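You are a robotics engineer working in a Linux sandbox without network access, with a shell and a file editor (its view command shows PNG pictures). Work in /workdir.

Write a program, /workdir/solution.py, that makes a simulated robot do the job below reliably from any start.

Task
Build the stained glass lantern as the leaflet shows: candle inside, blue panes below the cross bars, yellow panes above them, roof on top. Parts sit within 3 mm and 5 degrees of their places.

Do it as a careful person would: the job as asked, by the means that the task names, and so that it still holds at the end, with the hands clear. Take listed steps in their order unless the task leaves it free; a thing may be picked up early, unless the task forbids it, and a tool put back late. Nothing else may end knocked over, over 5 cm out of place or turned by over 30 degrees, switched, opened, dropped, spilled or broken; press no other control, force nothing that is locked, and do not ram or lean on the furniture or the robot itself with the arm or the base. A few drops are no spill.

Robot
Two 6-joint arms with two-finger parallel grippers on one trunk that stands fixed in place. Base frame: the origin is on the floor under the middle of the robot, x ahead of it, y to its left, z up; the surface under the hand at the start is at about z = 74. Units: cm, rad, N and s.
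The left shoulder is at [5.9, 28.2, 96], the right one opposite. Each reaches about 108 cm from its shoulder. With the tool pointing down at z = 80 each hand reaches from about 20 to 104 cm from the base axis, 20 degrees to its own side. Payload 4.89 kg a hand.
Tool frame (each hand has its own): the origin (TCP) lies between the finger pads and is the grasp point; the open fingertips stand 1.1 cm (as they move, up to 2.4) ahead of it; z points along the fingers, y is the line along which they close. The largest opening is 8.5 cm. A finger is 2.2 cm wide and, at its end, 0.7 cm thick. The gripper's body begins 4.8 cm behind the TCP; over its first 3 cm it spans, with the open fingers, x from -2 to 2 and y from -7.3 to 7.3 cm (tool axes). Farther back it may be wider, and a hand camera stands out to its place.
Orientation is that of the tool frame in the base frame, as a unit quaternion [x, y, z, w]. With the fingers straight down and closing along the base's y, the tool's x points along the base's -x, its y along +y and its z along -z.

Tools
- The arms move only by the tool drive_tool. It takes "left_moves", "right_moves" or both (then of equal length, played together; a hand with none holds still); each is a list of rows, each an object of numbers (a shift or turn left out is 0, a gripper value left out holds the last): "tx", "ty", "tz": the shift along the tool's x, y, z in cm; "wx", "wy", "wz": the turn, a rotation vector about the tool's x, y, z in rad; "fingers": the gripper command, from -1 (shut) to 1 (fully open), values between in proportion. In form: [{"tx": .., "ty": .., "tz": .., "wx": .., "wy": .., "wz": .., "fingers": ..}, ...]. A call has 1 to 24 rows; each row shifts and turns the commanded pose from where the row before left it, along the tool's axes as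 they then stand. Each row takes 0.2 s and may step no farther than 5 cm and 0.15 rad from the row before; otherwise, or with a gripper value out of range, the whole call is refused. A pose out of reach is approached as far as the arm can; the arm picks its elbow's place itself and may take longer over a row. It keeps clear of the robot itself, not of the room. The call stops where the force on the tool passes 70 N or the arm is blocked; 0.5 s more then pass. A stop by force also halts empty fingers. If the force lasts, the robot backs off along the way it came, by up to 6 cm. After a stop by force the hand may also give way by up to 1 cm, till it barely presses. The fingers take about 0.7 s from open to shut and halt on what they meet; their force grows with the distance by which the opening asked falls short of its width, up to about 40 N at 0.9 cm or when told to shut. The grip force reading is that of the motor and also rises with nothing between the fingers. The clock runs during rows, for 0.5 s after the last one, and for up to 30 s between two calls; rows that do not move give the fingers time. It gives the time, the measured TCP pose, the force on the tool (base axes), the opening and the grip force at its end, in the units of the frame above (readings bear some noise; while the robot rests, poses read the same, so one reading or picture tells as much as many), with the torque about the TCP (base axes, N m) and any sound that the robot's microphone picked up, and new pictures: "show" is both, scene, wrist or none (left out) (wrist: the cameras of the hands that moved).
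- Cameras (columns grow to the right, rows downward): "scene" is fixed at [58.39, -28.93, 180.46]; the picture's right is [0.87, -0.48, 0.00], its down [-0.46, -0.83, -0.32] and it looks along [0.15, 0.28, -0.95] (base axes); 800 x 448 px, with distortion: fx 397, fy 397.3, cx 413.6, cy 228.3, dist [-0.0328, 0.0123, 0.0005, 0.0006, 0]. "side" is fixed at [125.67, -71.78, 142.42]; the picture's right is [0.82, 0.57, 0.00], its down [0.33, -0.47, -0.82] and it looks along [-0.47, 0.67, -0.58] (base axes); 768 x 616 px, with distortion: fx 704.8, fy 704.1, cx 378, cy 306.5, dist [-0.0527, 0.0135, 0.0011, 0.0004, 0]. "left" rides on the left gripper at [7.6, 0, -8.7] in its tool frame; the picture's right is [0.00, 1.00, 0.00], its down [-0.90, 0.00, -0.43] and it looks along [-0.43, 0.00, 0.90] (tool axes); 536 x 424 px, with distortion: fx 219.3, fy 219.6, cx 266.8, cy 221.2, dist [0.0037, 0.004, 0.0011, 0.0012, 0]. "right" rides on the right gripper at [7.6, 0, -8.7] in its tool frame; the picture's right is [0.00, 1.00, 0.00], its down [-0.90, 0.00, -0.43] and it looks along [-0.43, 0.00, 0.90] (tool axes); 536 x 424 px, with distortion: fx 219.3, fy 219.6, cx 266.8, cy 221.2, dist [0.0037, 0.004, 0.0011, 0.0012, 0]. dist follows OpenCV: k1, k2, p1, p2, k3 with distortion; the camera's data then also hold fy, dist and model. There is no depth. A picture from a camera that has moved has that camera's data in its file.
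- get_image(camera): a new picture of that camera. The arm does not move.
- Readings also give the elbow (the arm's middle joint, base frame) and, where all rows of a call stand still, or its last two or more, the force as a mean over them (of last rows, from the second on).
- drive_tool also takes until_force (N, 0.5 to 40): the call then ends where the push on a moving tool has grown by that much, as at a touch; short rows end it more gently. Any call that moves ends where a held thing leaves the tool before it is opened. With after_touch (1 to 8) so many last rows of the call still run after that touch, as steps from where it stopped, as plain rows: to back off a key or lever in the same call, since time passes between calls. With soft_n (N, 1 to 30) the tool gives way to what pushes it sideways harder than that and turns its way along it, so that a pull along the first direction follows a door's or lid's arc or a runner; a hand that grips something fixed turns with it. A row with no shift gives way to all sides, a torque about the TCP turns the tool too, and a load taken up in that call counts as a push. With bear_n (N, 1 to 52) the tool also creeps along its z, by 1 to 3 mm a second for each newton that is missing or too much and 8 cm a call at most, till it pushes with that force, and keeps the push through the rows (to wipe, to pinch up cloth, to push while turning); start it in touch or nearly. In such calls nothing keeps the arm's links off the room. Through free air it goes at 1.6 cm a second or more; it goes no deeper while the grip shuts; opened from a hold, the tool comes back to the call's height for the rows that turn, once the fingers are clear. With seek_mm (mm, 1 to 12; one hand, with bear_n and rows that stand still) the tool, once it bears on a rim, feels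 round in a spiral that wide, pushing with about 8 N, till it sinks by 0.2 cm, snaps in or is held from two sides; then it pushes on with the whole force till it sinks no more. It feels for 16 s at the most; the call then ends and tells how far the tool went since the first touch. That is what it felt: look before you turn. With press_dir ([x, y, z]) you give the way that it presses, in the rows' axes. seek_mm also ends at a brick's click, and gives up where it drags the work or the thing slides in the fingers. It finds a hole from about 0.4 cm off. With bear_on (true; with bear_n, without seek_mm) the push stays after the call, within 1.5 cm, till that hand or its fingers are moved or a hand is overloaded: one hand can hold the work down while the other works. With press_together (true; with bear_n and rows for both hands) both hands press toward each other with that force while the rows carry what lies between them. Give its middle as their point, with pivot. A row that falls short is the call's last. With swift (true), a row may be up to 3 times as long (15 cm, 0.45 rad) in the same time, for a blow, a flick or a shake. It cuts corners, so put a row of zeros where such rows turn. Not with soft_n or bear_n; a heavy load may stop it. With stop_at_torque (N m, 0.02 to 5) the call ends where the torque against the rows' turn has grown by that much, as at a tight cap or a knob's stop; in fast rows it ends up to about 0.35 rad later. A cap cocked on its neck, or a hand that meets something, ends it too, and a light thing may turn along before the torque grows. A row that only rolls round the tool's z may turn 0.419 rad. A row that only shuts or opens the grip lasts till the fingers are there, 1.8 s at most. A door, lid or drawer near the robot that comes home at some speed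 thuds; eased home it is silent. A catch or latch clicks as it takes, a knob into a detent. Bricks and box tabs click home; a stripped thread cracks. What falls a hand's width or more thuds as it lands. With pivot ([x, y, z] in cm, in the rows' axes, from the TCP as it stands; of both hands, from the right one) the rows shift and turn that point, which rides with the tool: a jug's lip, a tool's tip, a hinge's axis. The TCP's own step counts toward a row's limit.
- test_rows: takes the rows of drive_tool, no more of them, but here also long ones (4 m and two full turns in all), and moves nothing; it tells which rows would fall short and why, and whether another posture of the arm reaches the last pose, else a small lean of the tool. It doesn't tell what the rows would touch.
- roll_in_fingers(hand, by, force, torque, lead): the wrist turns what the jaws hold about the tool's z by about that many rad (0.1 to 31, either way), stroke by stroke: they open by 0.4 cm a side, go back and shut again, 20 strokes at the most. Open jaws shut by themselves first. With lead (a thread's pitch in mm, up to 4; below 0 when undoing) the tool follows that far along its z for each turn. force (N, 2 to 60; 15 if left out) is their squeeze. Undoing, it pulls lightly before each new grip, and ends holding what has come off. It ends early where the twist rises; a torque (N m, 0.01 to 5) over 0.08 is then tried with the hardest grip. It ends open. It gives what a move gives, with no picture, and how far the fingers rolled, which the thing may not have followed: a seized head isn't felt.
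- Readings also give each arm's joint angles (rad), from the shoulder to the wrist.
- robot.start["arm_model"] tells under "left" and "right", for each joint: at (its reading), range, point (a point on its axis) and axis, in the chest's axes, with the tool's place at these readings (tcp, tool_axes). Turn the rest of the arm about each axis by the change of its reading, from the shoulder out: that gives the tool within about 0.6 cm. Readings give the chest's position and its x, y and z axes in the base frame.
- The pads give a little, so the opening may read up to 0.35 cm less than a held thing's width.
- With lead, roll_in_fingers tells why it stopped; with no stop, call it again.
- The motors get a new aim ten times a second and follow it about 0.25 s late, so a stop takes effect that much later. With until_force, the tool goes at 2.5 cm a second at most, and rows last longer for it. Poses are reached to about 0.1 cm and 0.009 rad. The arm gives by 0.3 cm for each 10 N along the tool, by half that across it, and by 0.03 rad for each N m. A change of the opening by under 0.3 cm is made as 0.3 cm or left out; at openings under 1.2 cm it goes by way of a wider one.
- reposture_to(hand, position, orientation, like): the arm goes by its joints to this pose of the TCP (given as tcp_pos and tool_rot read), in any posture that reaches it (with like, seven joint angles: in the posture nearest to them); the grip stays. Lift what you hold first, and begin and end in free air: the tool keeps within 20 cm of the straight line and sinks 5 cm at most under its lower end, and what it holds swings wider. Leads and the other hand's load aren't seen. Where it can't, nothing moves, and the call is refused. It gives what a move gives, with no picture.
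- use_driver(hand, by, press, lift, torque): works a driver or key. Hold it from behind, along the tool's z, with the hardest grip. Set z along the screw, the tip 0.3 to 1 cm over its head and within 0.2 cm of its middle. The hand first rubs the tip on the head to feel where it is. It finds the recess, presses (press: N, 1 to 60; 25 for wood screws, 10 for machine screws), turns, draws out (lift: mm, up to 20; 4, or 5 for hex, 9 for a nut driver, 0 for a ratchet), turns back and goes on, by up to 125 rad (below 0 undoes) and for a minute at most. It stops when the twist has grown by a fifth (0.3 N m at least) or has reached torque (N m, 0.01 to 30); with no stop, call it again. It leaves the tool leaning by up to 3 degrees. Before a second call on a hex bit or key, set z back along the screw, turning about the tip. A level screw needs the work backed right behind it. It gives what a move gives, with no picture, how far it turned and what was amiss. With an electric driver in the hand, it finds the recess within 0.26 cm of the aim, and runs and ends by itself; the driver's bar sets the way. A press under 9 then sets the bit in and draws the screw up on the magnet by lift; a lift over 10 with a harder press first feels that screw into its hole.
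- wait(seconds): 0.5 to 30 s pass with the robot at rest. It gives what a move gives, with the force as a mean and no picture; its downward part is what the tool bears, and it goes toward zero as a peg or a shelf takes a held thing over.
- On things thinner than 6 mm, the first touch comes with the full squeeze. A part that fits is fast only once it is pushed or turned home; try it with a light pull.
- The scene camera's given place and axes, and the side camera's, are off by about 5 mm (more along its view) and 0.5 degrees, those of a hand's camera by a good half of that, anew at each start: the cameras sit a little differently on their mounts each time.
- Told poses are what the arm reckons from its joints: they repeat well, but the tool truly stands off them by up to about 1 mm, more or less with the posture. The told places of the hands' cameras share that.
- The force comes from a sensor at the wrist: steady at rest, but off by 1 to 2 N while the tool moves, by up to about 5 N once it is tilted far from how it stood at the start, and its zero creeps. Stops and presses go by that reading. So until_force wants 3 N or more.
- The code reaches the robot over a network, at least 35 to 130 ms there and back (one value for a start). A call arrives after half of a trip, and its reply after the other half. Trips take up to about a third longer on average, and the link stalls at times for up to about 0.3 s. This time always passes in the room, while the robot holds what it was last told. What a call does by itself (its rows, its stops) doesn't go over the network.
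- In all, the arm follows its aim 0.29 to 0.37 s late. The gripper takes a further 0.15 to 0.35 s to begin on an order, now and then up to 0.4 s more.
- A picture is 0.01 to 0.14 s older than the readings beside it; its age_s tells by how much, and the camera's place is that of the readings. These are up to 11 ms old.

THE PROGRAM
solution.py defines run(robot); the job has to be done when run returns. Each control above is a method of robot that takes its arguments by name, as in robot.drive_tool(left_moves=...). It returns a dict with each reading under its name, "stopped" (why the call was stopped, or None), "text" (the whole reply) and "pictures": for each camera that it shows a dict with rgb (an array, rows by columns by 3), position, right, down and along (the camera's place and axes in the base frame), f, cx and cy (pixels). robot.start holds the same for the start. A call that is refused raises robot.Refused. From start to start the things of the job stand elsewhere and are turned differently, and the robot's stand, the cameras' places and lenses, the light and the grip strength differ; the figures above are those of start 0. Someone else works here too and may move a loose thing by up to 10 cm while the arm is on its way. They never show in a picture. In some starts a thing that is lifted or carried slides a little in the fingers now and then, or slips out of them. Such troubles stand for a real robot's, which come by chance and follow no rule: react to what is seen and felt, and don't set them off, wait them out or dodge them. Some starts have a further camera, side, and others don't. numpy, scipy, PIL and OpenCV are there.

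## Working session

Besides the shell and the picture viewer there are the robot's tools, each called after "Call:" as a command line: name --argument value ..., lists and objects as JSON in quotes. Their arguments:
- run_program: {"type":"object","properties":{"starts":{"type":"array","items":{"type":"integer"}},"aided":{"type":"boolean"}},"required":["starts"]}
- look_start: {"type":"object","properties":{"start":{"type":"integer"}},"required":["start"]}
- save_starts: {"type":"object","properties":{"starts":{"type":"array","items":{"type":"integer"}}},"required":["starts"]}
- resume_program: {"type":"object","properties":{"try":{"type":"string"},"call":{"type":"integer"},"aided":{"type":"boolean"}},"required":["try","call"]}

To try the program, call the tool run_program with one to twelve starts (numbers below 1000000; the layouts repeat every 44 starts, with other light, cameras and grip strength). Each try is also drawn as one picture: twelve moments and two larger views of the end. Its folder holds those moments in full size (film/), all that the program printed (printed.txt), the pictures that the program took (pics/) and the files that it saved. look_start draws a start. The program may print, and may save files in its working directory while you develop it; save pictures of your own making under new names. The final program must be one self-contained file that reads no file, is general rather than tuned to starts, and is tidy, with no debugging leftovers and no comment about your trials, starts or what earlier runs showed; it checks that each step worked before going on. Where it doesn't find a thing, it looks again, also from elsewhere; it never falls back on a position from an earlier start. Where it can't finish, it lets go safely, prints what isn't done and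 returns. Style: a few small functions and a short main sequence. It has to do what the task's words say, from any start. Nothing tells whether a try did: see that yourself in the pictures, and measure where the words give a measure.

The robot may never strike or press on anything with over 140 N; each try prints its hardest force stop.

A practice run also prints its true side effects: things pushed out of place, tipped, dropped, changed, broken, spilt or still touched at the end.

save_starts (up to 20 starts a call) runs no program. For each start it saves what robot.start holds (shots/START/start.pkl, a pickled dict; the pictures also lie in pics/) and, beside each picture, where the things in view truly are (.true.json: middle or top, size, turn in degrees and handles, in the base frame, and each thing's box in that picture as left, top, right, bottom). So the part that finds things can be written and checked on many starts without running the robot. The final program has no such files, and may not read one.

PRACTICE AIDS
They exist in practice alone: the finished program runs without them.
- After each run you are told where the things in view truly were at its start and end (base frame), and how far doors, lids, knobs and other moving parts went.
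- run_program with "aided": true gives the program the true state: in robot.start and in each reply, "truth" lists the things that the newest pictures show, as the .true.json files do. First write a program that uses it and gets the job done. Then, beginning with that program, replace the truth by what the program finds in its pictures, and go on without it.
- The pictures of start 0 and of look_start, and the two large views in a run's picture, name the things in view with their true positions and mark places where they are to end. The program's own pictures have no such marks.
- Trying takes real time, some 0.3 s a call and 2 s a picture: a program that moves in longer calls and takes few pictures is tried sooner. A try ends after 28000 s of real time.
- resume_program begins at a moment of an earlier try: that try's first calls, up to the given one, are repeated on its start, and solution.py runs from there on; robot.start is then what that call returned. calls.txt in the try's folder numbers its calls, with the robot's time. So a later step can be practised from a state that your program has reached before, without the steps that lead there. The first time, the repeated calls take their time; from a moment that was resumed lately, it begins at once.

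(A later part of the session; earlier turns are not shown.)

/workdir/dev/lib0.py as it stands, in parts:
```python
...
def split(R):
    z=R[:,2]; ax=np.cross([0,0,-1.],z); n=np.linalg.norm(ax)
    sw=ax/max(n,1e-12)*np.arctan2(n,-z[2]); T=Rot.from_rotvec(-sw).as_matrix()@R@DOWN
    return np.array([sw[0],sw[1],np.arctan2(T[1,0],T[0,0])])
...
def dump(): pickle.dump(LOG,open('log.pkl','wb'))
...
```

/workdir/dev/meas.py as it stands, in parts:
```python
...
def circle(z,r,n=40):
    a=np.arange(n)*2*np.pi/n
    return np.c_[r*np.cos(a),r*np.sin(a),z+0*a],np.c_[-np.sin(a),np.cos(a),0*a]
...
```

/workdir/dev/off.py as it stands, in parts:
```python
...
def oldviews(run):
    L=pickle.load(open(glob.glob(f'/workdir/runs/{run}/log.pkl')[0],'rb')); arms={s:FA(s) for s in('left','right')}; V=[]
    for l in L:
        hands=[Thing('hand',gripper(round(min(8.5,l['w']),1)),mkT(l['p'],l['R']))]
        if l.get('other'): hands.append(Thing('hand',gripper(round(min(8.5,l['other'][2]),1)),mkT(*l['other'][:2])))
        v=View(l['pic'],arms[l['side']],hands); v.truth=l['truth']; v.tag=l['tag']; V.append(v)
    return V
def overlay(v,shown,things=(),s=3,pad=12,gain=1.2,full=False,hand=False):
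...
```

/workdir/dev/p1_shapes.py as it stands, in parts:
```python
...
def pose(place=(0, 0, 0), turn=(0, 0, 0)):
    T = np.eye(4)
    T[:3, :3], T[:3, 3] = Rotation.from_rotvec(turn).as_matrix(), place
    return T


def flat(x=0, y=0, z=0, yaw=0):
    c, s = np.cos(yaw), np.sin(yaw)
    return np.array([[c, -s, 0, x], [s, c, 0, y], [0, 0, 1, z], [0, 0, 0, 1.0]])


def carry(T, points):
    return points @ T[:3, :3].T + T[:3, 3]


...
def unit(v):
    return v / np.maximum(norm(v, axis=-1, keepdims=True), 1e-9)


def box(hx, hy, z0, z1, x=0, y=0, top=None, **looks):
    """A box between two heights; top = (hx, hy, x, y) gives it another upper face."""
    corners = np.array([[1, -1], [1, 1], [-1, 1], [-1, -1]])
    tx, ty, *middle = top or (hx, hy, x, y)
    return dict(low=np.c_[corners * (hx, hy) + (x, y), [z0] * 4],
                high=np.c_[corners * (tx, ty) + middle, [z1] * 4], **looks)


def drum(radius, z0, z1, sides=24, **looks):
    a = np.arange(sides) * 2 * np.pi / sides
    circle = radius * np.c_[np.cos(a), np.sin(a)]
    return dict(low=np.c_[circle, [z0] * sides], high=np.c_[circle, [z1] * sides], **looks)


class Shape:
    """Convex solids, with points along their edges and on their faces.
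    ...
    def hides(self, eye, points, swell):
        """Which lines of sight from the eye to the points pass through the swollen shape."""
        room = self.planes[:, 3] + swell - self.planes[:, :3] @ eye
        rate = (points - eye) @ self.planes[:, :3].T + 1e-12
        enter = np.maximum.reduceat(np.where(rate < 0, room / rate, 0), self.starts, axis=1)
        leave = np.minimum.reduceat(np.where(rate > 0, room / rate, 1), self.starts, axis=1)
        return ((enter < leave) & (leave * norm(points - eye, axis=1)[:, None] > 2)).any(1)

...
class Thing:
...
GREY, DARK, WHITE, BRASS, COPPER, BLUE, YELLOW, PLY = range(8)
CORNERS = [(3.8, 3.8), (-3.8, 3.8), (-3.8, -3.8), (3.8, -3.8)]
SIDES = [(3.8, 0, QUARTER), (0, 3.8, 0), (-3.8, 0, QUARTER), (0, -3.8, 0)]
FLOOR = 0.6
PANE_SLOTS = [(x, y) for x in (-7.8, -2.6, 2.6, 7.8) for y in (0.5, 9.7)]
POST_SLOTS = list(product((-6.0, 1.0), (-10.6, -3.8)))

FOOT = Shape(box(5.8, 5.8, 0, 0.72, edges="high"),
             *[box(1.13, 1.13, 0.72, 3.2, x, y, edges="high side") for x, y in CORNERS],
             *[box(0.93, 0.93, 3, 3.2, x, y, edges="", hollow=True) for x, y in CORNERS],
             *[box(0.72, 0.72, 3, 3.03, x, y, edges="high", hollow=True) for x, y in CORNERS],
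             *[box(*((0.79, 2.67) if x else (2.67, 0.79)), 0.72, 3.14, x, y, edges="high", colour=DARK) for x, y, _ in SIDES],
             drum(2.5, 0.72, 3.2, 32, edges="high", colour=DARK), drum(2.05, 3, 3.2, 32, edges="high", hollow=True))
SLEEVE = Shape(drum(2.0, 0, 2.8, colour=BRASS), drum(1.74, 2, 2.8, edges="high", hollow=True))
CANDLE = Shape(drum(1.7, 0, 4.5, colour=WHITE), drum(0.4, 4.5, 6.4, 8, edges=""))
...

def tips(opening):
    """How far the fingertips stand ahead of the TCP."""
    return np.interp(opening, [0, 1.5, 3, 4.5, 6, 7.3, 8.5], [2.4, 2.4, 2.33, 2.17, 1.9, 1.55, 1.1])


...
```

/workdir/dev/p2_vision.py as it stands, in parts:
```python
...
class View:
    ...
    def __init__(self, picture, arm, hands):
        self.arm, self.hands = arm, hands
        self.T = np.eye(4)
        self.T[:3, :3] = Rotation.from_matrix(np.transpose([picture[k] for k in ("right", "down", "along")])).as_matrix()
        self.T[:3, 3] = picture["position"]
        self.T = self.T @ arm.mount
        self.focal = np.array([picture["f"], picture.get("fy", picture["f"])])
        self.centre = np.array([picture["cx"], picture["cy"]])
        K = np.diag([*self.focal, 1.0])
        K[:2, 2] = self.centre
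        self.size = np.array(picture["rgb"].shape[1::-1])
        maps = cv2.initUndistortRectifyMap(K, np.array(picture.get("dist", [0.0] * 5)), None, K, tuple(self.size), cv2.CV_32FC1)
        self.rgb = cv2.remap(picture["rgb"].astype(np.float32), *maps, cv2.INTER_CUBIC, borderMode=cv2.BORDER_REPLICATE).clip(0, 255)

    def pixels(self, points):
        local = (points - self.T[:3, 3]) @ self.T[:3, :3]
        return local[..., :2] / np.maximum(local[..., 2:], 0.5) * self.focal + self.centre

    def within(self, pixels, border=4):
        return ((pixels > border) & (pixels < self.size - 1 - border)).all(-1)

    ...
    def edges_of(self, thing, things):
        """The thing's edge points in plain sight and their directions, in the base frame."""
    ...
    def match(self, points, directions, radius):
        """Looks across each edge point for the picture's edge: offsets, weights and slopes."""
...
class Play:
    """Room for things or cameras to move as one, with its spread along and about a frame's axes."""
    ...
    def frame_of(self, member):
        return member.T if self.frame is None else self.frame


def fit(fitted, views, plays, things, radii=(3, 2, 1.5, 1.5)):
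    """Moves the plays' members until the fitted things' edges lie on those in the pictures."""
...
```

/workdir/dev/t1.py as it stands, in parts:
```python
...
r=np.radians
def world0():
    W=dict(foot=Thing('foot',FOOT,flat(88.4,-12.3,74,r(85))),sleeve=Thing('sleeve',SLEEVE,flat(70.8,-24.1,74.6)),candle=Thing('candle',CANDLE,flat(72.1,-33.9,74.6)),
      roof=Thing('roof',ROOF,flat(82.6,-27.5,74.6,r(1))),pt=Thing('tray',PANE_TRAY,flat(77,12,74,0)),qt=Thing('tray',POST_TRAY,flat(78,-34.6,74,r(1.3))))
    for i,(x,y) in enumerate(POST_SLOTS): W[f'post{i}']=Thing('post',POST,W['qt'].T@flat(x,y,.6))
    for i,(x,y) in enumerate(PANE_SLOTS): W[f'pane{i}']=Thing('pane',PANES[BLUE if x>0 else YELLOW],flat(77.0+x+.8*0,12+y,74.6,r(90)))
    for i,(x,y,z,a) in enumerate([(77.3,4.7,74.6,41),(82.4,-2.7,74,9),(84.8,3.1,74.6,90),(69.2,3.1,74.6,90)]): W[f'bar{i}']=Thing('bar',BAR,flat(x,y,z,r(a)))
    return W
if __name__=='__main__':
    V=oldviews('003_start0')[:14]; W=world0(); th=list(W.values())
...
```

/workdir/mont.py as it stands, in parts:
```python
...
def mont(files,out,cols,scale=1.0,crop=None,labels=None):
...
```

View /tmp/a.png

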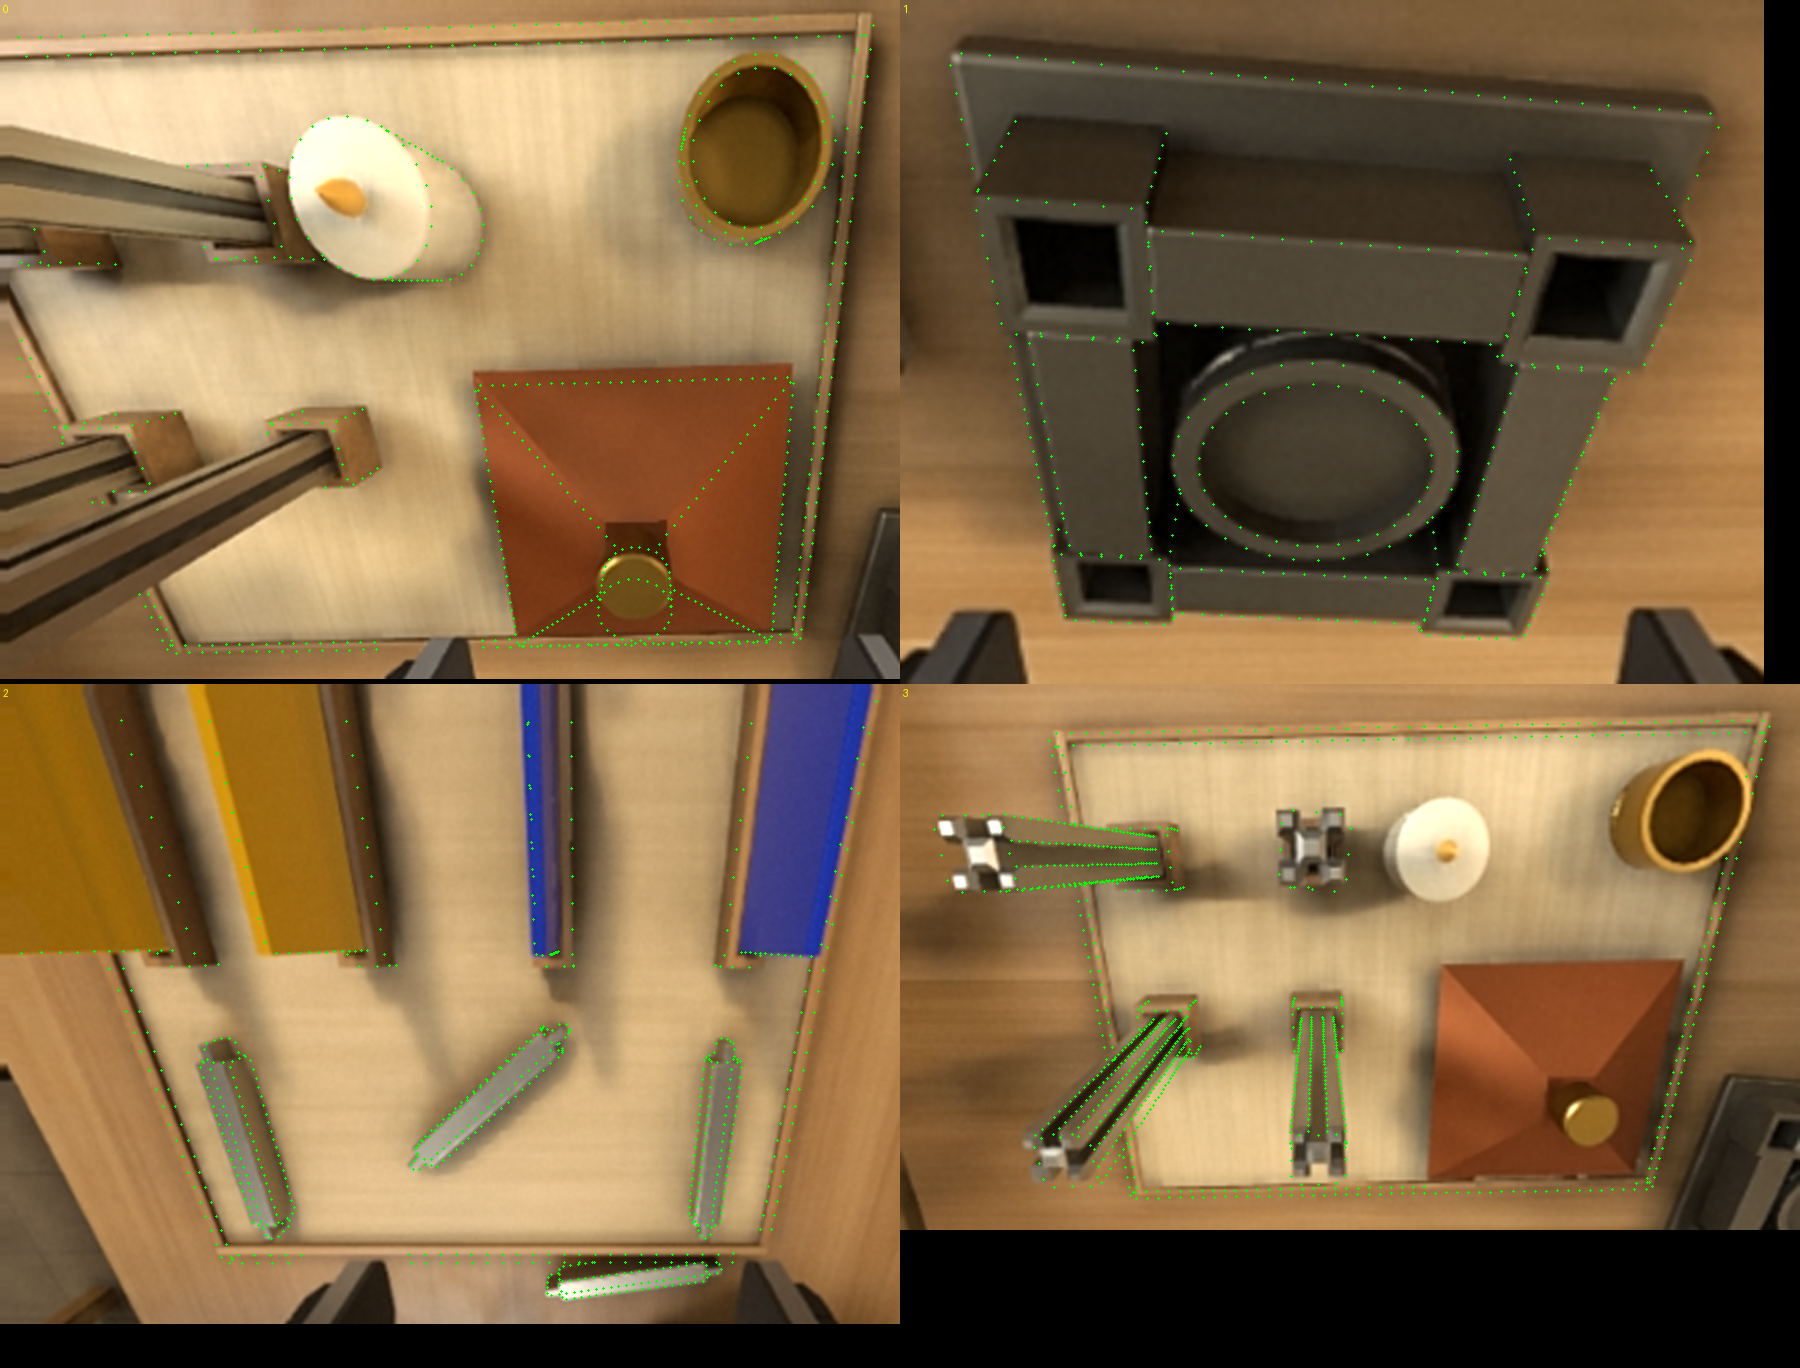

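```bash
cd /workdir/dev; cat > dims.py <<'E'
exec(open('/workdir/dev/t1.py').read().split("if __name__")[0])
def seen_idx(v,thing,things):
    P,_=v.edges_of(thing,things); A=carry(thing.T,thing.shape.edges[:,:3])
    from scipy.spatial import cKDTree
    return cKDTree(np.c_[A,thing.shape.edges[:,3:6]@thing.T[:3,:3].T]).query(np.c_[P,_])[1] if len(P) else np.zeros(0,int)
def fitdims(make,th0,sig,cases,radii=(3,3,2,2,1.5,1.5),plays=()):
    """cases: list of (thing,views,things); plays solved jointly"""
    th=np.array(th0,float); sig=np.array(sig,float)*np.ones(len(th)); spread=np.concatenate([sig]+[p.spread for p in plays]); n=len(th)
    for rad in radii:
        S=make(*th); dS=[]
        for k in range(n):
            t=th.copy(); t[k]+=1e-5; e=make(*t).edges
            dS.append((e[:,:3]-S.edges[:,:3])/1e-5 if e.shape==S.edges.shape else 0*S.edges[:,:3])
        dS=np.array(dS); J=[];O=[];Wt=[]
        for thing,views,things in cases:
            thing.shape=S
        for thing,views,things in cases:
            for v in views:
                i=seen_idx(v,thing,things)
                if not len(i): continue
                P=carry(thing.T,S.edges[i,:3]); o,w,sl=v.match(P,S.edges[i,3:6]@thing.T[:3,:3].T,rad)
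                row=np.zeros((len(P),len(plays),6))
                for (k,play),(member,sign) in product(enumerate(plays),((thing,1),(v,-1))):
                    if member in play.members:
                        F=play.frame_of(member); row[:,k]+=sign*np.hstack([sl@F[:3,:3],np.cross(P-F[:3,3],sl)@F[:3,:3]])
                J.append(np.hstack([np.einsum('knj,nj->nk',dS[:,i]@thing.T[:3,:3].T,sl),row.reshape(len(P),-1)])); O.append(o); Wt.append(w)
        J,O,Wt=np.vstack(J),np.concatenate(O),np.concatenate(Wt); moved=np.concatenate([th-th0]+[p.moved for p in plays]); step=np.zeros(len(spread))
        for sc in (rad,rad/2,rad/3,rad/3):
            JW=J.T*(Wt/(1+((O-J@step)/sc)**2)); H=JW@J+np.diag(spread**-2); step=np.linalg.solve(H,JW@O-moved/spread**2)
        th+=step[:n]
        for play,ch in zip(plays,step[n:].reshape(-1,6)):
            play.moved=play.moved+ch
            for m in play.members: F=play.frame_of(m); m.T=F@pose(ch[:3],ch[3:])@inv(F)@m.T
    for thing,_,_ in cases: thing.shape=make(*th)
    print('dims',th,'\n  +-',np.sqrt(np.diag(inv(H)))[:n],'med',np.median(abs(O[Wt>.3])))
    return th
def truths(v): return v.truth['things'] if isinstance(v.truth,dict) else v.truth
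def alltruth(V):
    T={}
    for v in V:
        for t in truths(v): T[(t['name'],tuple(t['centre']))]=t
    return list(T.values())
M=(.3,.3,.4,.006,.006,.006)
E
cat > t2.py <<'E'
exec(open('/workdir/dev/dims.py').read())
def foot(ph,pz,so,sz,bo,bz,rw,rz,ro,ri,rh,c):
    C=np.array(CORNERS)*c/3.8; Sd=np.array(SIDES)[:,:2]*c/3.8
    return Shape(box(ph,ph,0,pz,edges="high"),
      *[box(so,so,pz,3.0,x,y,edges="side") for x,y in C],*[box(so,so,3,sz,x,y,edges="high",hollow=True) for x,y in C],
      *[box(bo,bo,2,bz,x,y,edges="high",hollow=True) for x,y in C],
      *[box(*((rw,2.67) if abs(x)>1 else (2.67,rw)),pz,rz,x,y,edges="high",colour=DARK) for x,y in Sd],
      drum(ro,pz,rh,32,edges="high"),drum(ri,2,rh,32,edges="high",hollow=True))
th0=[5.8,.72,1.13,3.2,.72,3.05,.79,3.14,2.5,2.05,3.2,3.8]
S=foot(*th0); cases=[];plays=[]
V=oldviews('003_start0')[:6]; f=Thing('f',S,flat(88.4,-12.3,74,r(85))); cases.append((f,V,[])); 
for s in (7,8,12,13,15,17,32):
    V=oldviews(f'007_start{s}'); t=[t for t in alltruth(V[11:12]) if 'foot' in t['name']][0]
    cases.append((Thing('f',S,flat(*t['centre'][:2],74,r(t['yaw']))),V[6:8]+V[10:14],[]))
for f,V,_ in cases:
    pl=[Play(V,M),Play([f],(.15,.15,0,0,0,.02))]; fit([f],V,pl,[],(6,5,4,3,2,1.5,1.5)); print(pl[0].moved,pl[1].moved[[0,1,5]]); plays+=pl
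fitdims(foot,th0,.1,cases,plays=plays,radii=(2,2,1.5,1.5,1.5))
for p in plays[::2]: print(p.moved)
mont([overlay(V[k],[f],s=5) for f,V,_ in cases[:3] for k in (3,5)],'/tmp/a.png',3,0.7)
E
python t2.py
```

```text
[-0.091 -0.16  -0.518 -0.004  0.005 -0.003] [-0.104  0.113  0.013]
[ 0.03  -0.17  -0.116 -0.004 -0.001 -0.006] [ 0.005  0.103 -0.   ]
[ 0.104 -0.095 -0.237 -0.004  0.003 -0.001] [ 0.044 -0.012  0.004]
[-0.156  0.165 -0.804 -0.001  0.008 -0.003] [ 0.083 -0.047 -0.006]
[ 0.187 -0.046 -0.017 -0.005  0.008 -0.003] [0.099 0.036 0.   ]
[-0.153  0.011  0.116 -0.009  0.001 -0.   ] [-0.055  0.018  0.007]
[ 0.013 -0.021 -0.387 -0.006  0.005  0.005] [-0.047 -0.047  0.003]
[ 0.05  -0.381  0.041 -0.002  0.007  0.001] [0.02  0.017 0.005]
dims [5.793 0.576 1.132 3.097 0.702 2.942 0.808 3.034 2.539 2.064 3.107 3.803] 
  +- [0.003 0.014 0.002 0.013 0.002 0.013 0.002 0.013 0.003 0.003 0.013 0.002] med 0.29585763439536095
[-0.097 -0.225 -0.444 -0.005  0.005 -0.003]
[ 0.035 -0.207 -0.036 -0.004 -0.001 -0.006]
[ 0.103 -0.135 -0.165 -0.003  0.003 -0.001]
[-0.151  0.124 -0.732 -0.     0.007 -0.003]
[ 0.187 -0.09   0.056 -0.005  0.008 -0.003]
[-0.153 -0.034  0.196 -0.009  0.001 -0.   ]
[ 0.013 -0.061 -0.314 -0.006  0.005  0.004]
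[ 0.053 -0.423  0.114 -0.002  0.007  0.001]
```

View /tmp/a.png

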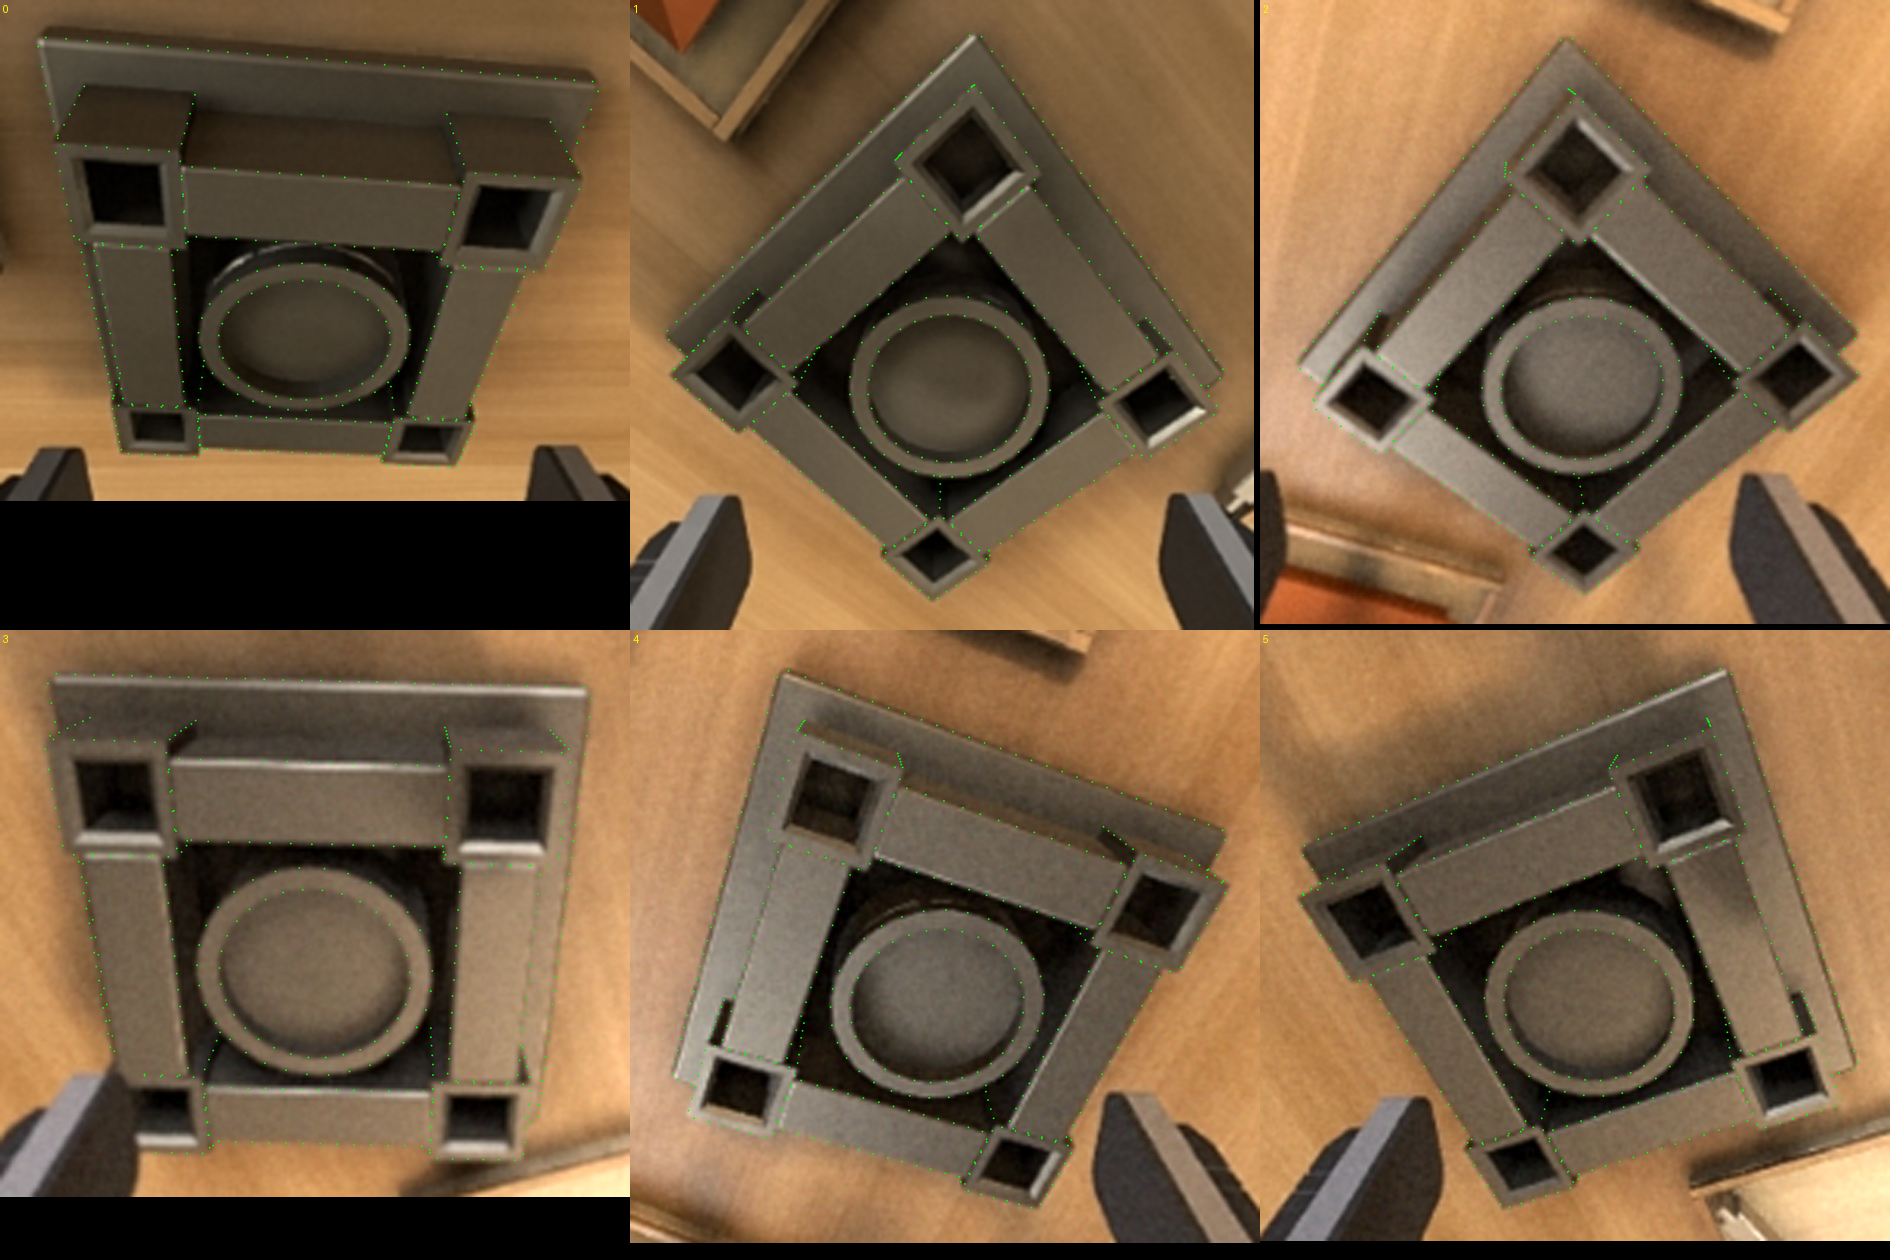

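```bash
cd /workdir/dev; python - <<'E'
s=open('p1_shapes.py').read()
a=s.index("FOOT = Shape("); b=s.index("SLEEVE = ")
s=s[:a]+'''FOOT = Shape(box(5.8, 5.8, 0, 0.7, edges="high"),
             *[box(1.13, 1.13, 0.7, 3.0, x, y, edges="side") for x, y in CORNERS],
             *[box(half, half, 2, z, x, y, edges="high", hollow=True) for x, y in CORNERS for half, z in ((1.13, 3.2), (0.71, 3.05))],
             *[box(*((0.8, 2.67) if x else (2.67, 0.8)), 0.7, 3.14, x, y, edges="high", colour=DARK) for x, y, _ in SIDES],
             drum(2.54, 0.7, 3.2, 32, edges="high", colour=DARK), drum(2.06, 2, 3.2, 32, edges="high", hollow=True))
'''+s[b:]
open('p1_shapes.py','w').write(s)
s=open('p2_vision.py').read()
s=s.replace('np.array([picture["cx"], picture["cy"]])','np.array([picture["cx"], picture["cy"]]) - 0.5')
open('p2_vision.py','w').write(s)
E
cat > t3.py <<'E'
exec(open('/workdir/dev/dims.py').read())
def calR(V,f):
    VR=[v for v in V if v.arm.side=='right']; pl=[Play(VR,M),Play([f],(.15,.15,0,0,0,.02))]; return VR,pl
V3=oldviews('003_start0')[:14]; W=world0(); th=list(W.values())
VR,pl=calR(V3,W['foot']); fit([W['foot']],VR[:6],pl,th,(6,5,4,3,2,1.5,1.5)); mR=pl[0].moved; print(mR)
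V7=oldviews('007_start0'); V6=oldviews('006_start0'); V5=oldviews('005_start0')
for v in V7+V6+V5:
    if v.arm.side=='right': v.T=v.T@pose(mR[:3],mR[3:])
VL=[v for v in V3+V7+V6+V5 if v.arm.side=='left']; P=[W[f'pane{i}'] for i in range(8)]; ml=Play(VL,M)
fit(P,V3[10:14]+V7[:5],[ml]+[Play([p],(.1,.1,0,0,0,.01)) for p in P],th,(5,4,3,2,1.5,1.5)); print(ml.moved)
VR=V3[:10]+V7[5:11]; VLs=V3[10:14]+V7[:5]
def roof(e,ez,et,th_,tz,kr,k0,k1): return Shape(box(4.9,4.9,0,ez,edges=""),box(e,e,ez,tz,top=(th_,th_,0,0),colour=COPPER,edges='low side'),drum(kr,k0,k1,colour=BRASS,edges='high side'))
fitdims(roof,[5.5,1.2,0,.9,4,1.05,4.5,6.3],.5,[(W['roof'],VR+V6[:2],th)],radii=(8,6,5,4,3,2,2,1.5),plays=[Play([W['roof']],(1,1,0,0,0,.1))]); print(W['roof'].T[:3,3])
def candle(rr,h): return Shape(drum(rr,0,h,colour=WHITE),drum(.4,h,6.4,8,edges=''))
fitdims(candle,[1.7,4.5],.5,[(W['candle'],VR,th)],plays=[Play([W['candle']],(.3,.3,0,0,0,0))])
def sleeve(rr,h,ri): return Shape(drum(rr,0,h),drum(ri,2,h,edges='high',hollow=True))
fitdims(sleeve,[2,2.8,1.74],.5,[(W['sleeve'],VR,th)],plays=[Play([W['sleeve']],(.3,.3,0,0,0,0))])
def bar(l,w,h,tl,tw,t0,t1): return Shape(box(l,w,0,h),box(tl,tw,t0,t1,outline=True),step=.3)
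B=[W[f'bar{i}'] for i in range(4)]
fitdims(bar,[2.9,.45,1,3.45,.15,0,1],.2,[(b,VR+VLs,th) for b in B],plays=[Play([b],(.3,.3,0,0,0,.05)) for b in B])
def trayb(hx,hy,t,z): return [box(t/2,hy,0,z,x,0,edges="high") for x in (t/2-hx,hx-t/2)]+[box(hx-t,t/2,0,z,0,y,edges="high") for y in (t/2-hy,hy-t/2)]+[box(hx-t,hy-t,0,.6,edges='')]
def pt(hx,hy,t,z,a,b,h,x0,dx,y0,dy): return Shape(*trayb(hx,hy,t,z),*[box(a,b,.6,h,x0+dx*i,y0+dy*j,edges='high side') for i in(-1.5,-.5,.5,1.5) for j in(0,1)],step=.6)
fitdims(pt,[10.4,14,.4,1.0,.5,3.9,1.7,0,5.2,.5,9.2],.3,[(W['pt'],VR+VLs,th)],radii=(4,3,3,2,2,1.5),plays=[Play([W['pt']],(.5,.5,0,0,0,.05))]); print(W['pt'].T[:3,3])
def qt(hx,hy,t,z,a,h,x0,dx,y0,dy): return Shape(*trayb(hx,hy,t,z),*[box(a,a,.6,h,x0+dx*i,y0+dy*j,edges='high side') for i in(0,1) for j in(0,1)],step=.6)
fitdims(qt,[10.4,14,.4,1.0,1.1,3,-6,7,-10.6,6.8],.3,[(W['qt'],VR,th)],radii=(4,3,3,2,2,1.5),plays=[Play([W['qt']],(.5,.5,0,0,0,.05))]); print(W['qt'].T[:3,3])
mont([overlay(V3[8],[W[k] for k in('roof','sleeve','candle','qt')],th,s=3),overlay(V6[1],[W['roof']],th,s=4),overlay(V3[10],[W[k] for k in W if k[:2] in('ba','pt','pa')],th,s=2.5),overlay(V3[6],[W['qt']],th,s=3)],'/tmp/a.png',2)
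pickle.dump((mR,ml.moved),open('/tmp/m0.pkl','wb'))
E
python t3.py
```

```text
[-0.094 -0.171 -0.522 -0.003  0.003 -0.003]
[ 0.358 -0.333  0.312 -0.002  0.003  0.001]
dims [5.43  1.137 0.    0.851 3.928 1.08  4.5   6.3  ] 
  +- [0.004 0.009 0.5   0.425 0.263 0.008 0.5   0.5  ] med 0.5437998324632645
[ 81.783 -27.504  74.6  ]
dims [1.668 4.59 ] 
  +- [0.008 0.028] med 0.5703992247581482
dims [1.748 2.842 1.738] 
  +- [0.008 0.021 0.01 ] med 0.6632944755256176
dims [2.887 0.434 0.939 3.31  0.372 0.259 1.039] 
  +- [0.011 0.003 0.006 0.01  0.006 0.029 0.011] med 0.5120112942531705
dims [10.106 13.866  0.072  0.739  0.395  3.846  1.933  0.024  5.137  0.264  9.175] 
  +- [0.006 0.006 0.006 0.007 0.005 0.009 0.017 0.007 0.004 0.013 0.017] med 0.5631685703992844
[76.939 12.214 74.   ]
dims [ 10.097  13.736   0.005   0.905   1.159   3.113  -5.936   7.017 -11.022   6.805] 
  +- [0.006 0.007 0.006 0.009 0.007 0.028 0.013 0.018 0.024 0.027] med 0.5718839094042778
[ 77.94  -34.366  74.   ]
```

View /tmp/a.png

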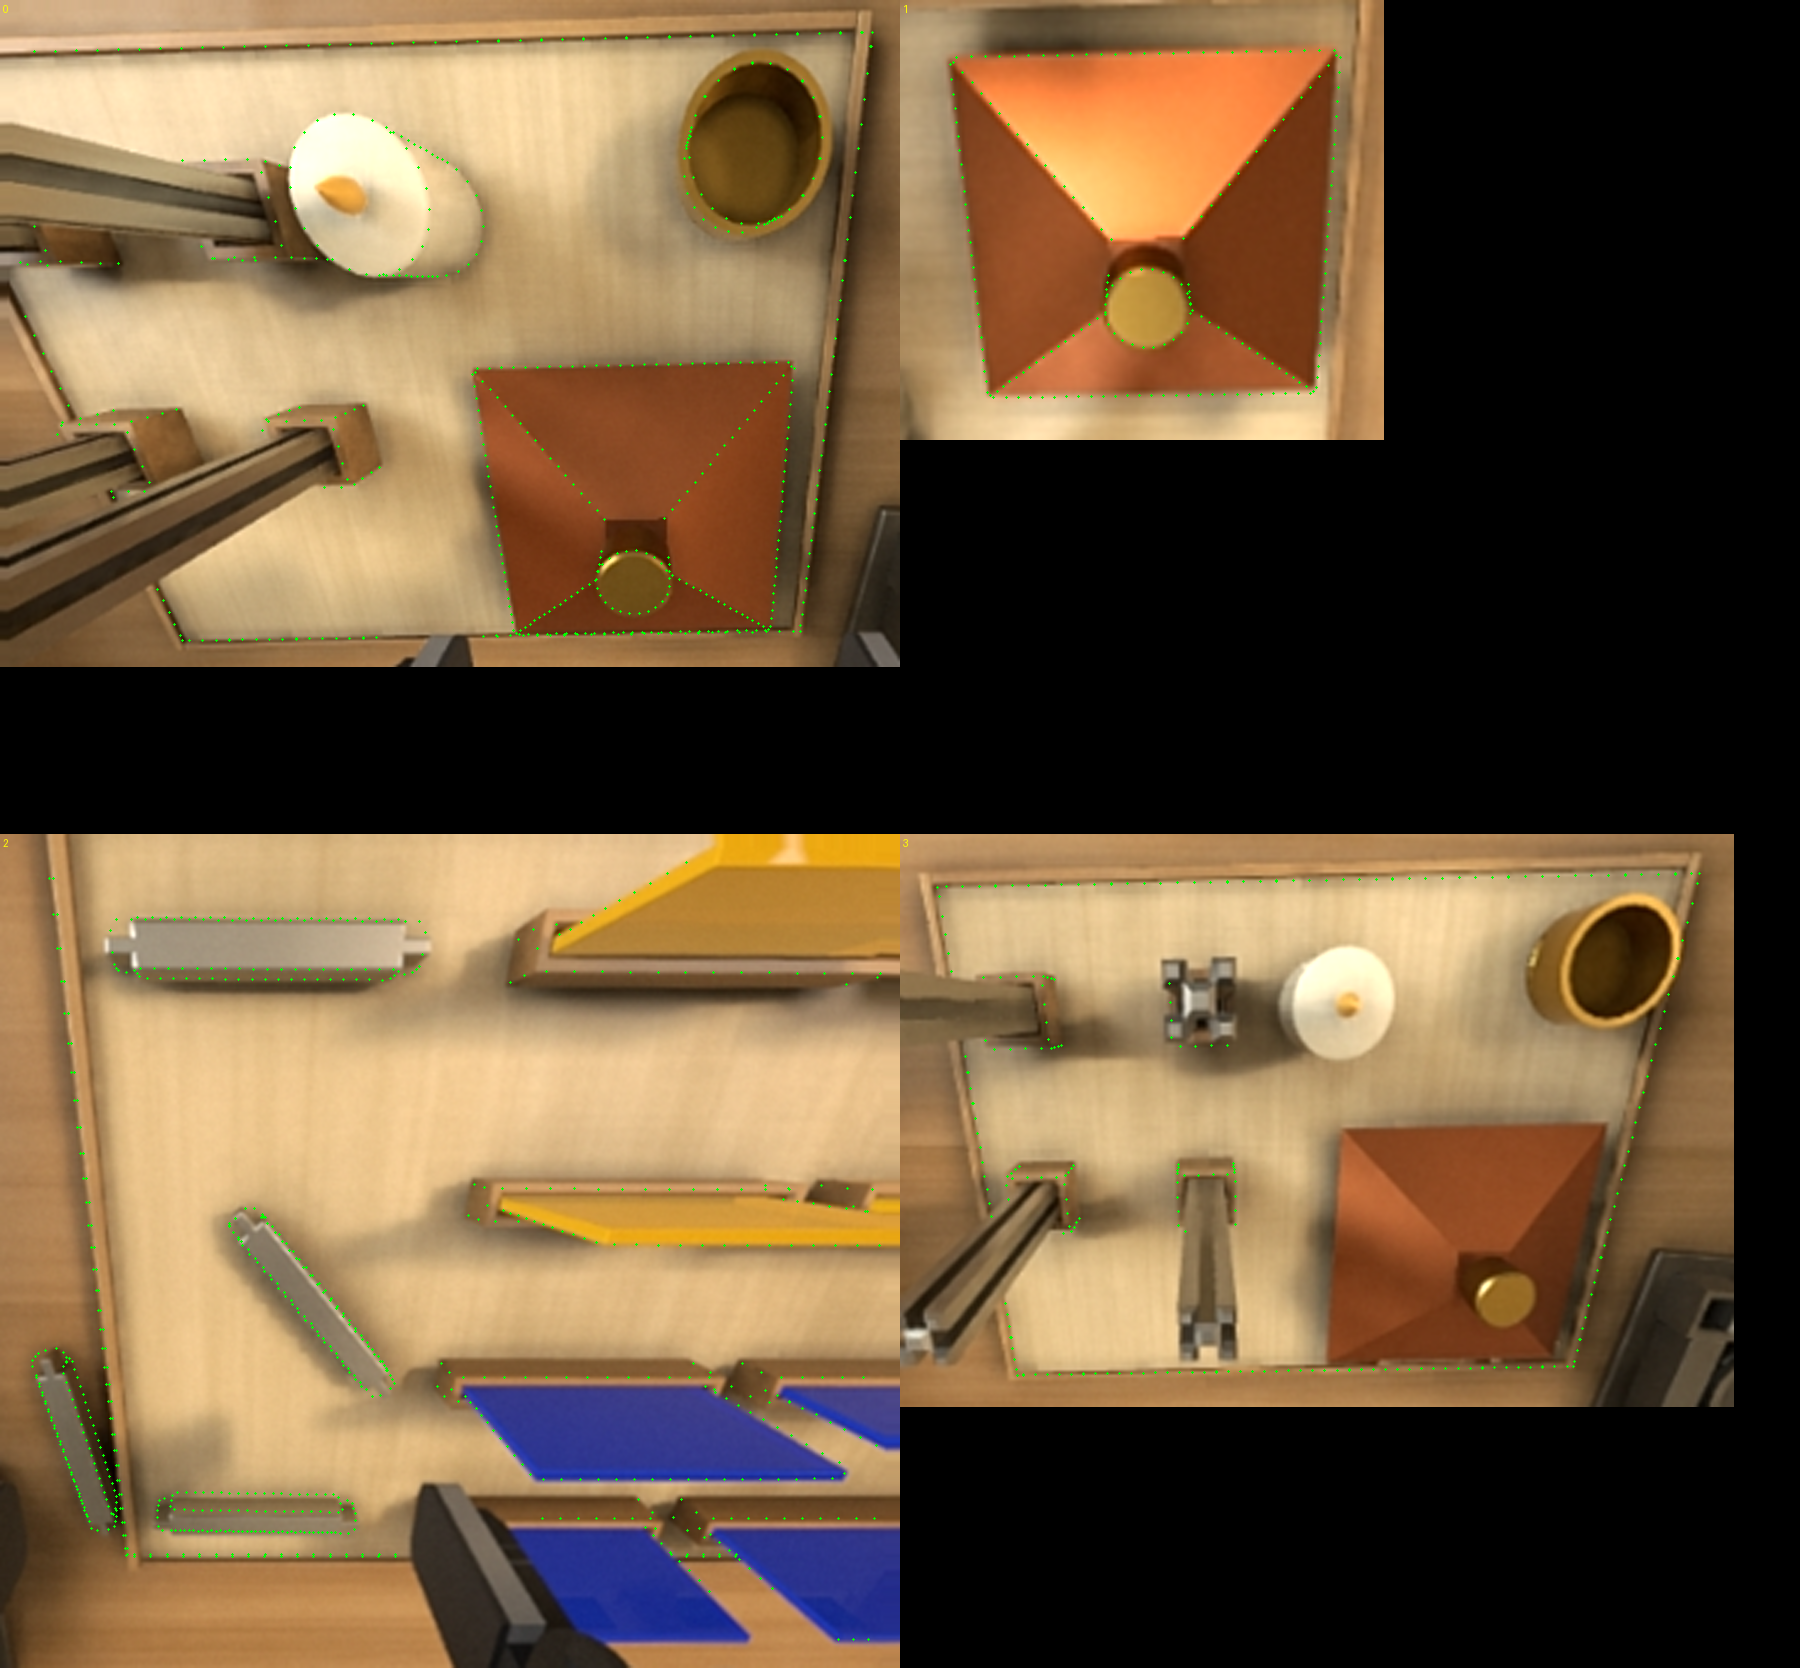

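```bash
cd /workdir/dev; python - <<'E'
s=open('p1_shapes.py').read()
a=s.index("SLEEVE = "); b=s.index("def tips")
s=s[:a]+'''SLEEVE = Shape(drum(2.0, 0, 2.8, edges="high side", colour=BRASS), drum(1.74, 2, 2.8, edges="high", hollow=True))
CANDLE = Shape(drum(1.69, 0, 4.6, colour=WHITE), drum(0.4, 4.6, 6.4, 8, edges=""))
POST = Shape(box(0.7, 0.7, 0, 15, colour=GREY),
             *[box(*half, 0, 15, edges="side") for half in ((0.701, 0.24), (0.24, 0.701))])
BAR = Shape(box(2.9, 0.45, 0, 1.0, colour=GREY), *[box(0.29, 0.15, 0, 1.0, x, outline=True) for x in (-3.16, 3.16)], step=0.3)
PANES = {colour: Shape(box(3.45, 0.15, 0, 5.4, outline=True, colour=colour)) for colour in (BLUE, YELLOW)}
ROOF = Shape(box(4.9, 4.9, 0, 1.15, edges=""), box(5.42, 5.42, 1.15, 4.0, top=(0.9, 0.9, 0, 0), edges="low side", colour=COPPER),
             drum(1.05, 4.0, 6.3, edges="high"))


def tray_shape(holders):
    rim = [box(0.2, 14.2, 0, 0.9, x, 0, edges="high") for x in (-10.3, 10.3)]
    rim += [box(10.1, 0.2, 0, 0.9, 0, y, edges="high") for y in (-14, 14)]
    return Shape(box(10.1, 13.8, 0, FLOOR, edges="", colour=PLY), *rim, *holders, step=0.6)


PANE_TRAY = tray_shape([box(0.5, 3.9, FLOOR, 1.9, x, y, edges="high side") for x, y in PANE_SLOTS])
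POST_TRAY = tray_shape([box(1.15, 1.15, FLOOR, 3.1, x, y, edges="high side") for x, y in POST_SLOTS])


'''+s[b:]
s=s.replace("for y in (0.5, 9.7)]","for y in (0.3, 9.5)]").replace("product((-6.0, 1.0), (-10.6, -3.8))","product((-5.95, 1.05), (-11.0, -4.2))")
open('p1_shapes.py','w').write(s)
E
cat > t4.py <<'E'
exec(open('/workdir/dev/dims.py').read())
SH={'lantern foot':FOOT,'candle sleeve':SLEEVE,'battery candle':CANDLE,'corner post':POST,'cross bar':BAR}
def fromtruth(V):
    out=[]; T=alltruth(V); px=np.mean([t['centre'][0] for t in T if 'pane' in t['name']])
    for t in T:
        sh=SH.get(t['name']) or PANES[BLUE if t['centre'][0]>px else YELLOW]
        out.append(Thing(t['name'],sh,flat(t['centre'][0],t['centre'][1],t['centre'][2]-t['size'][2]/2,r(t['yaw']))))
    return out
if __name__=='__main__':
  rows=[]
  for s in (0,5,7,8,12,13,15,17,32,37):
    V=oldviews(f'007_start{s}')[:11]; th=fromtruth(V)
    for side in('left','right'):
        Vs=[v for v in V if v.arm.side==side]; fit([t for t in th if 'post' not in t.name],Vs,[Play(Vs,M)],th,(4,3,2))
        x,y=np.meshgrid(np.arange(66,104,.5),np.arange(-55,25,.5)); G=np.stack([x,y,0*x+74],-1).reshape(-1,3)
        meds=[]
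        for v in Vs:
            uv=v.pixels(G); ok=v.within(uv); ok[ok]=~v.hands[0].shape.hides(carry(inv(v.hands[0].T),v.T[:3,3]),carry(inv(v.hands[0].T),G[ok]),.2)
            c=np.log(v.rgb[uv[ok,1].astype(int),uv[ok,0].astype(int)]+8); v.level=np.median(c[:,1]); meds.append(np.c_[c[:,0]-c[:,1],c[:,2]-c[:,1]]); v.t=np.median(meds[-1],0)
        tone=np.median(np.vstack(meds),0); print(s,side,tone,[tuple((v.t-tone).round(2).tolist()) for v in Vs])
        for v in Vs:
            im=np.log(cv2.GaussianBlur(v.rgb,(0,0),1)+8); F=np.dstack([im[...,0]-im[...,1]-tone[0],im[...,2]-im[...,1]-tone[1],im[...,1]-v.level])
            extra=[Thing('roof',ROOF,flat(81.8,-27.5,74.6,r(1.5)))] if s==0 else []
            for t in th+extra:
                sp=t.shape.spots; P=carry(t.T,sp[:,:3]); N=sp[:,3:6]@t.T[:3,:3].T; ok=((unit(v.T[:3,3]-P)*N).sum(1)>.3)&v.within(v.pixels(P))
                for o in th+v.hands+extra:
                    if ok.any(): ok[ok]=~o.shape.hides(carry(inv(o.T),v.T[:3,3]),carry(inv(o.T),P[ok]),-.03 if o is t else .2)
                uv=v.pixels(P[ok]).round().astype(int); rows+=[[*f,c,s] for f,c in zip(F[uv[:,1],uv[:,0]],sp[ok,6])]
            uv=v.pixels(G[::37]); ok=v.within(uv)&(uv[:,1]<255); uv=uv[ok].astype(int); rows+=[[*f,8,s] for f in F[uv[:,1],uv[:,0]]]
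  rows=np.array(rows); np.save('/tmp/col.npy',rows)
  cols=[(120,120,120),(0,0,0),(255,0,255),(0,160,0),(255,60,0),(0,0,255),(220,200,0),(0,200,200),(255,200,160)]
  ims=[]
  for (i,j) in((0,1),(2,1)):
    im=np.full((900,900,3),255,np.uint8)
    sc=lambda k,val:(val+(.7,1.3,2.2)[k])*(600,300,280)[k]
    for g in np.arange(-2,2.1,.2): cv2.line(im,(int(sc(i,g)),0),(int(sc(i,g)),900),(230,230,230) if abs(g)>.01 else (150,150,255)); cv2.line(im,(0,int(sc(j,g))),(900,int(sc(j,g))),(230,230,230) if abs(g)>.01 else (150,150,255))
    for rw in np.vstack([rows[rows[:,3]==8],np.random.permutation(rows[rows[:,3]<8])]): cv2.circle(im,(int(sc(i,rw[i])),int(sc(j,rw[j]))),1,cols[int(rw[3])],-1)
    ims.append(im)
  mont(ims,'/tmp/a.png',2)
  for c in range(9):
    q=rows[rows[:,3]==c]
    if len(q): print(c,len(q),*np.percentile(q[:,:3],[10,50,90],axis=0).T)
E
python t4.py | tail -14
```

```text
17 left [ 0.281 -0.386] [(-0.009999999776482582, 0.019999999552965164), (-0.0, 0.0), (0.019999999552965164, -0.029999999329447746), (-0.03999999910593033, 0.009999999776482582), (-0.019999999552965164, 0.029999999329447746)]
17 right [ 0.248 -0.411] [(0.0, -0.0), (0.009999999776482582, -0.019999999552965164), (0.009999999776482582, -0.019999999552965164), (-0.009999999776482582, 0.009999999776482582), (-0.009999999776482582, 0.03999999910593033), (0.0, -0.0)]
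32 left [ 0.252 -0.369] [(-0.009999999776482582, 0.019999999552965164), (0.0, -0.0), (0.009999999776482582, -0.029999999329447746), (-0.05000000074505806, 0.03999999910593033), (-0.009999999776482582, 0.009999999776482582)]
32 right [ 0.39  -0.495] [(0.0, -0.0), (0.0, -0.009999999776482582), (0.0, -0.009999999776482582), (-0.0, 0.009999999776482582), (-0.009999999776482582, 0.029999999329447746), (0.0, 0.0)]
37 left [ 0.247 -0.348] [(0.0, 0.009999999776482582), (0.0, -0.009999999776482582), (0.03999999910593033, -0.03999999910593033), (-0.029999999329447746, 0.029999999329447746), (-0.009999999776482582, -0.0)]
37 right [ 0.237 -0.348] [(-0.0, -0.0), (0.009999999776482582, -0.019999999552965164), (0.0, -0.009999999776482582), (-0.0, 0.009999999776482582), (-0.019999999552965164, 0.019999999552965164), (0.009999999776482582, 0.0)]
0 3532 [-0.177 -0.105 -0.016] [0.006 0.135 0.261] [-0.677 -0.088  0.189]
1 3629 [-0.179 -0.133 -0.05 ] [0.065 0.188 0.246] [-1.408 -0.621 -0.262]
2 500 [-0.216 -0.153 -0.08 ] [0.08 0.19 0.28] [-0.159  0.36   0.584]
3 539 [0.076 0.164 0.33 ] [-0.995 -0.751 -0.375] [-1.307 -0.926 -0.468]
4 164 [0.256 0.36  0.398] [-0.336 -0.233 -0.086] [-0.948 -0.668 -0.18 ]
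5 2560 [-0.337 -0.159 -0.019] [0.504 0.908 1.264] [-0.792 -0.472 -0.239]
6 1431 [-0.017  0.026  0.094] [-0.901 -0.548 -0.284] [-0.018  0.152  0.266]
8 20004 [-0.127 -0.005  0.064] [-0.114  0.013  0.184] [-0.611 -0.006  0.288]
```

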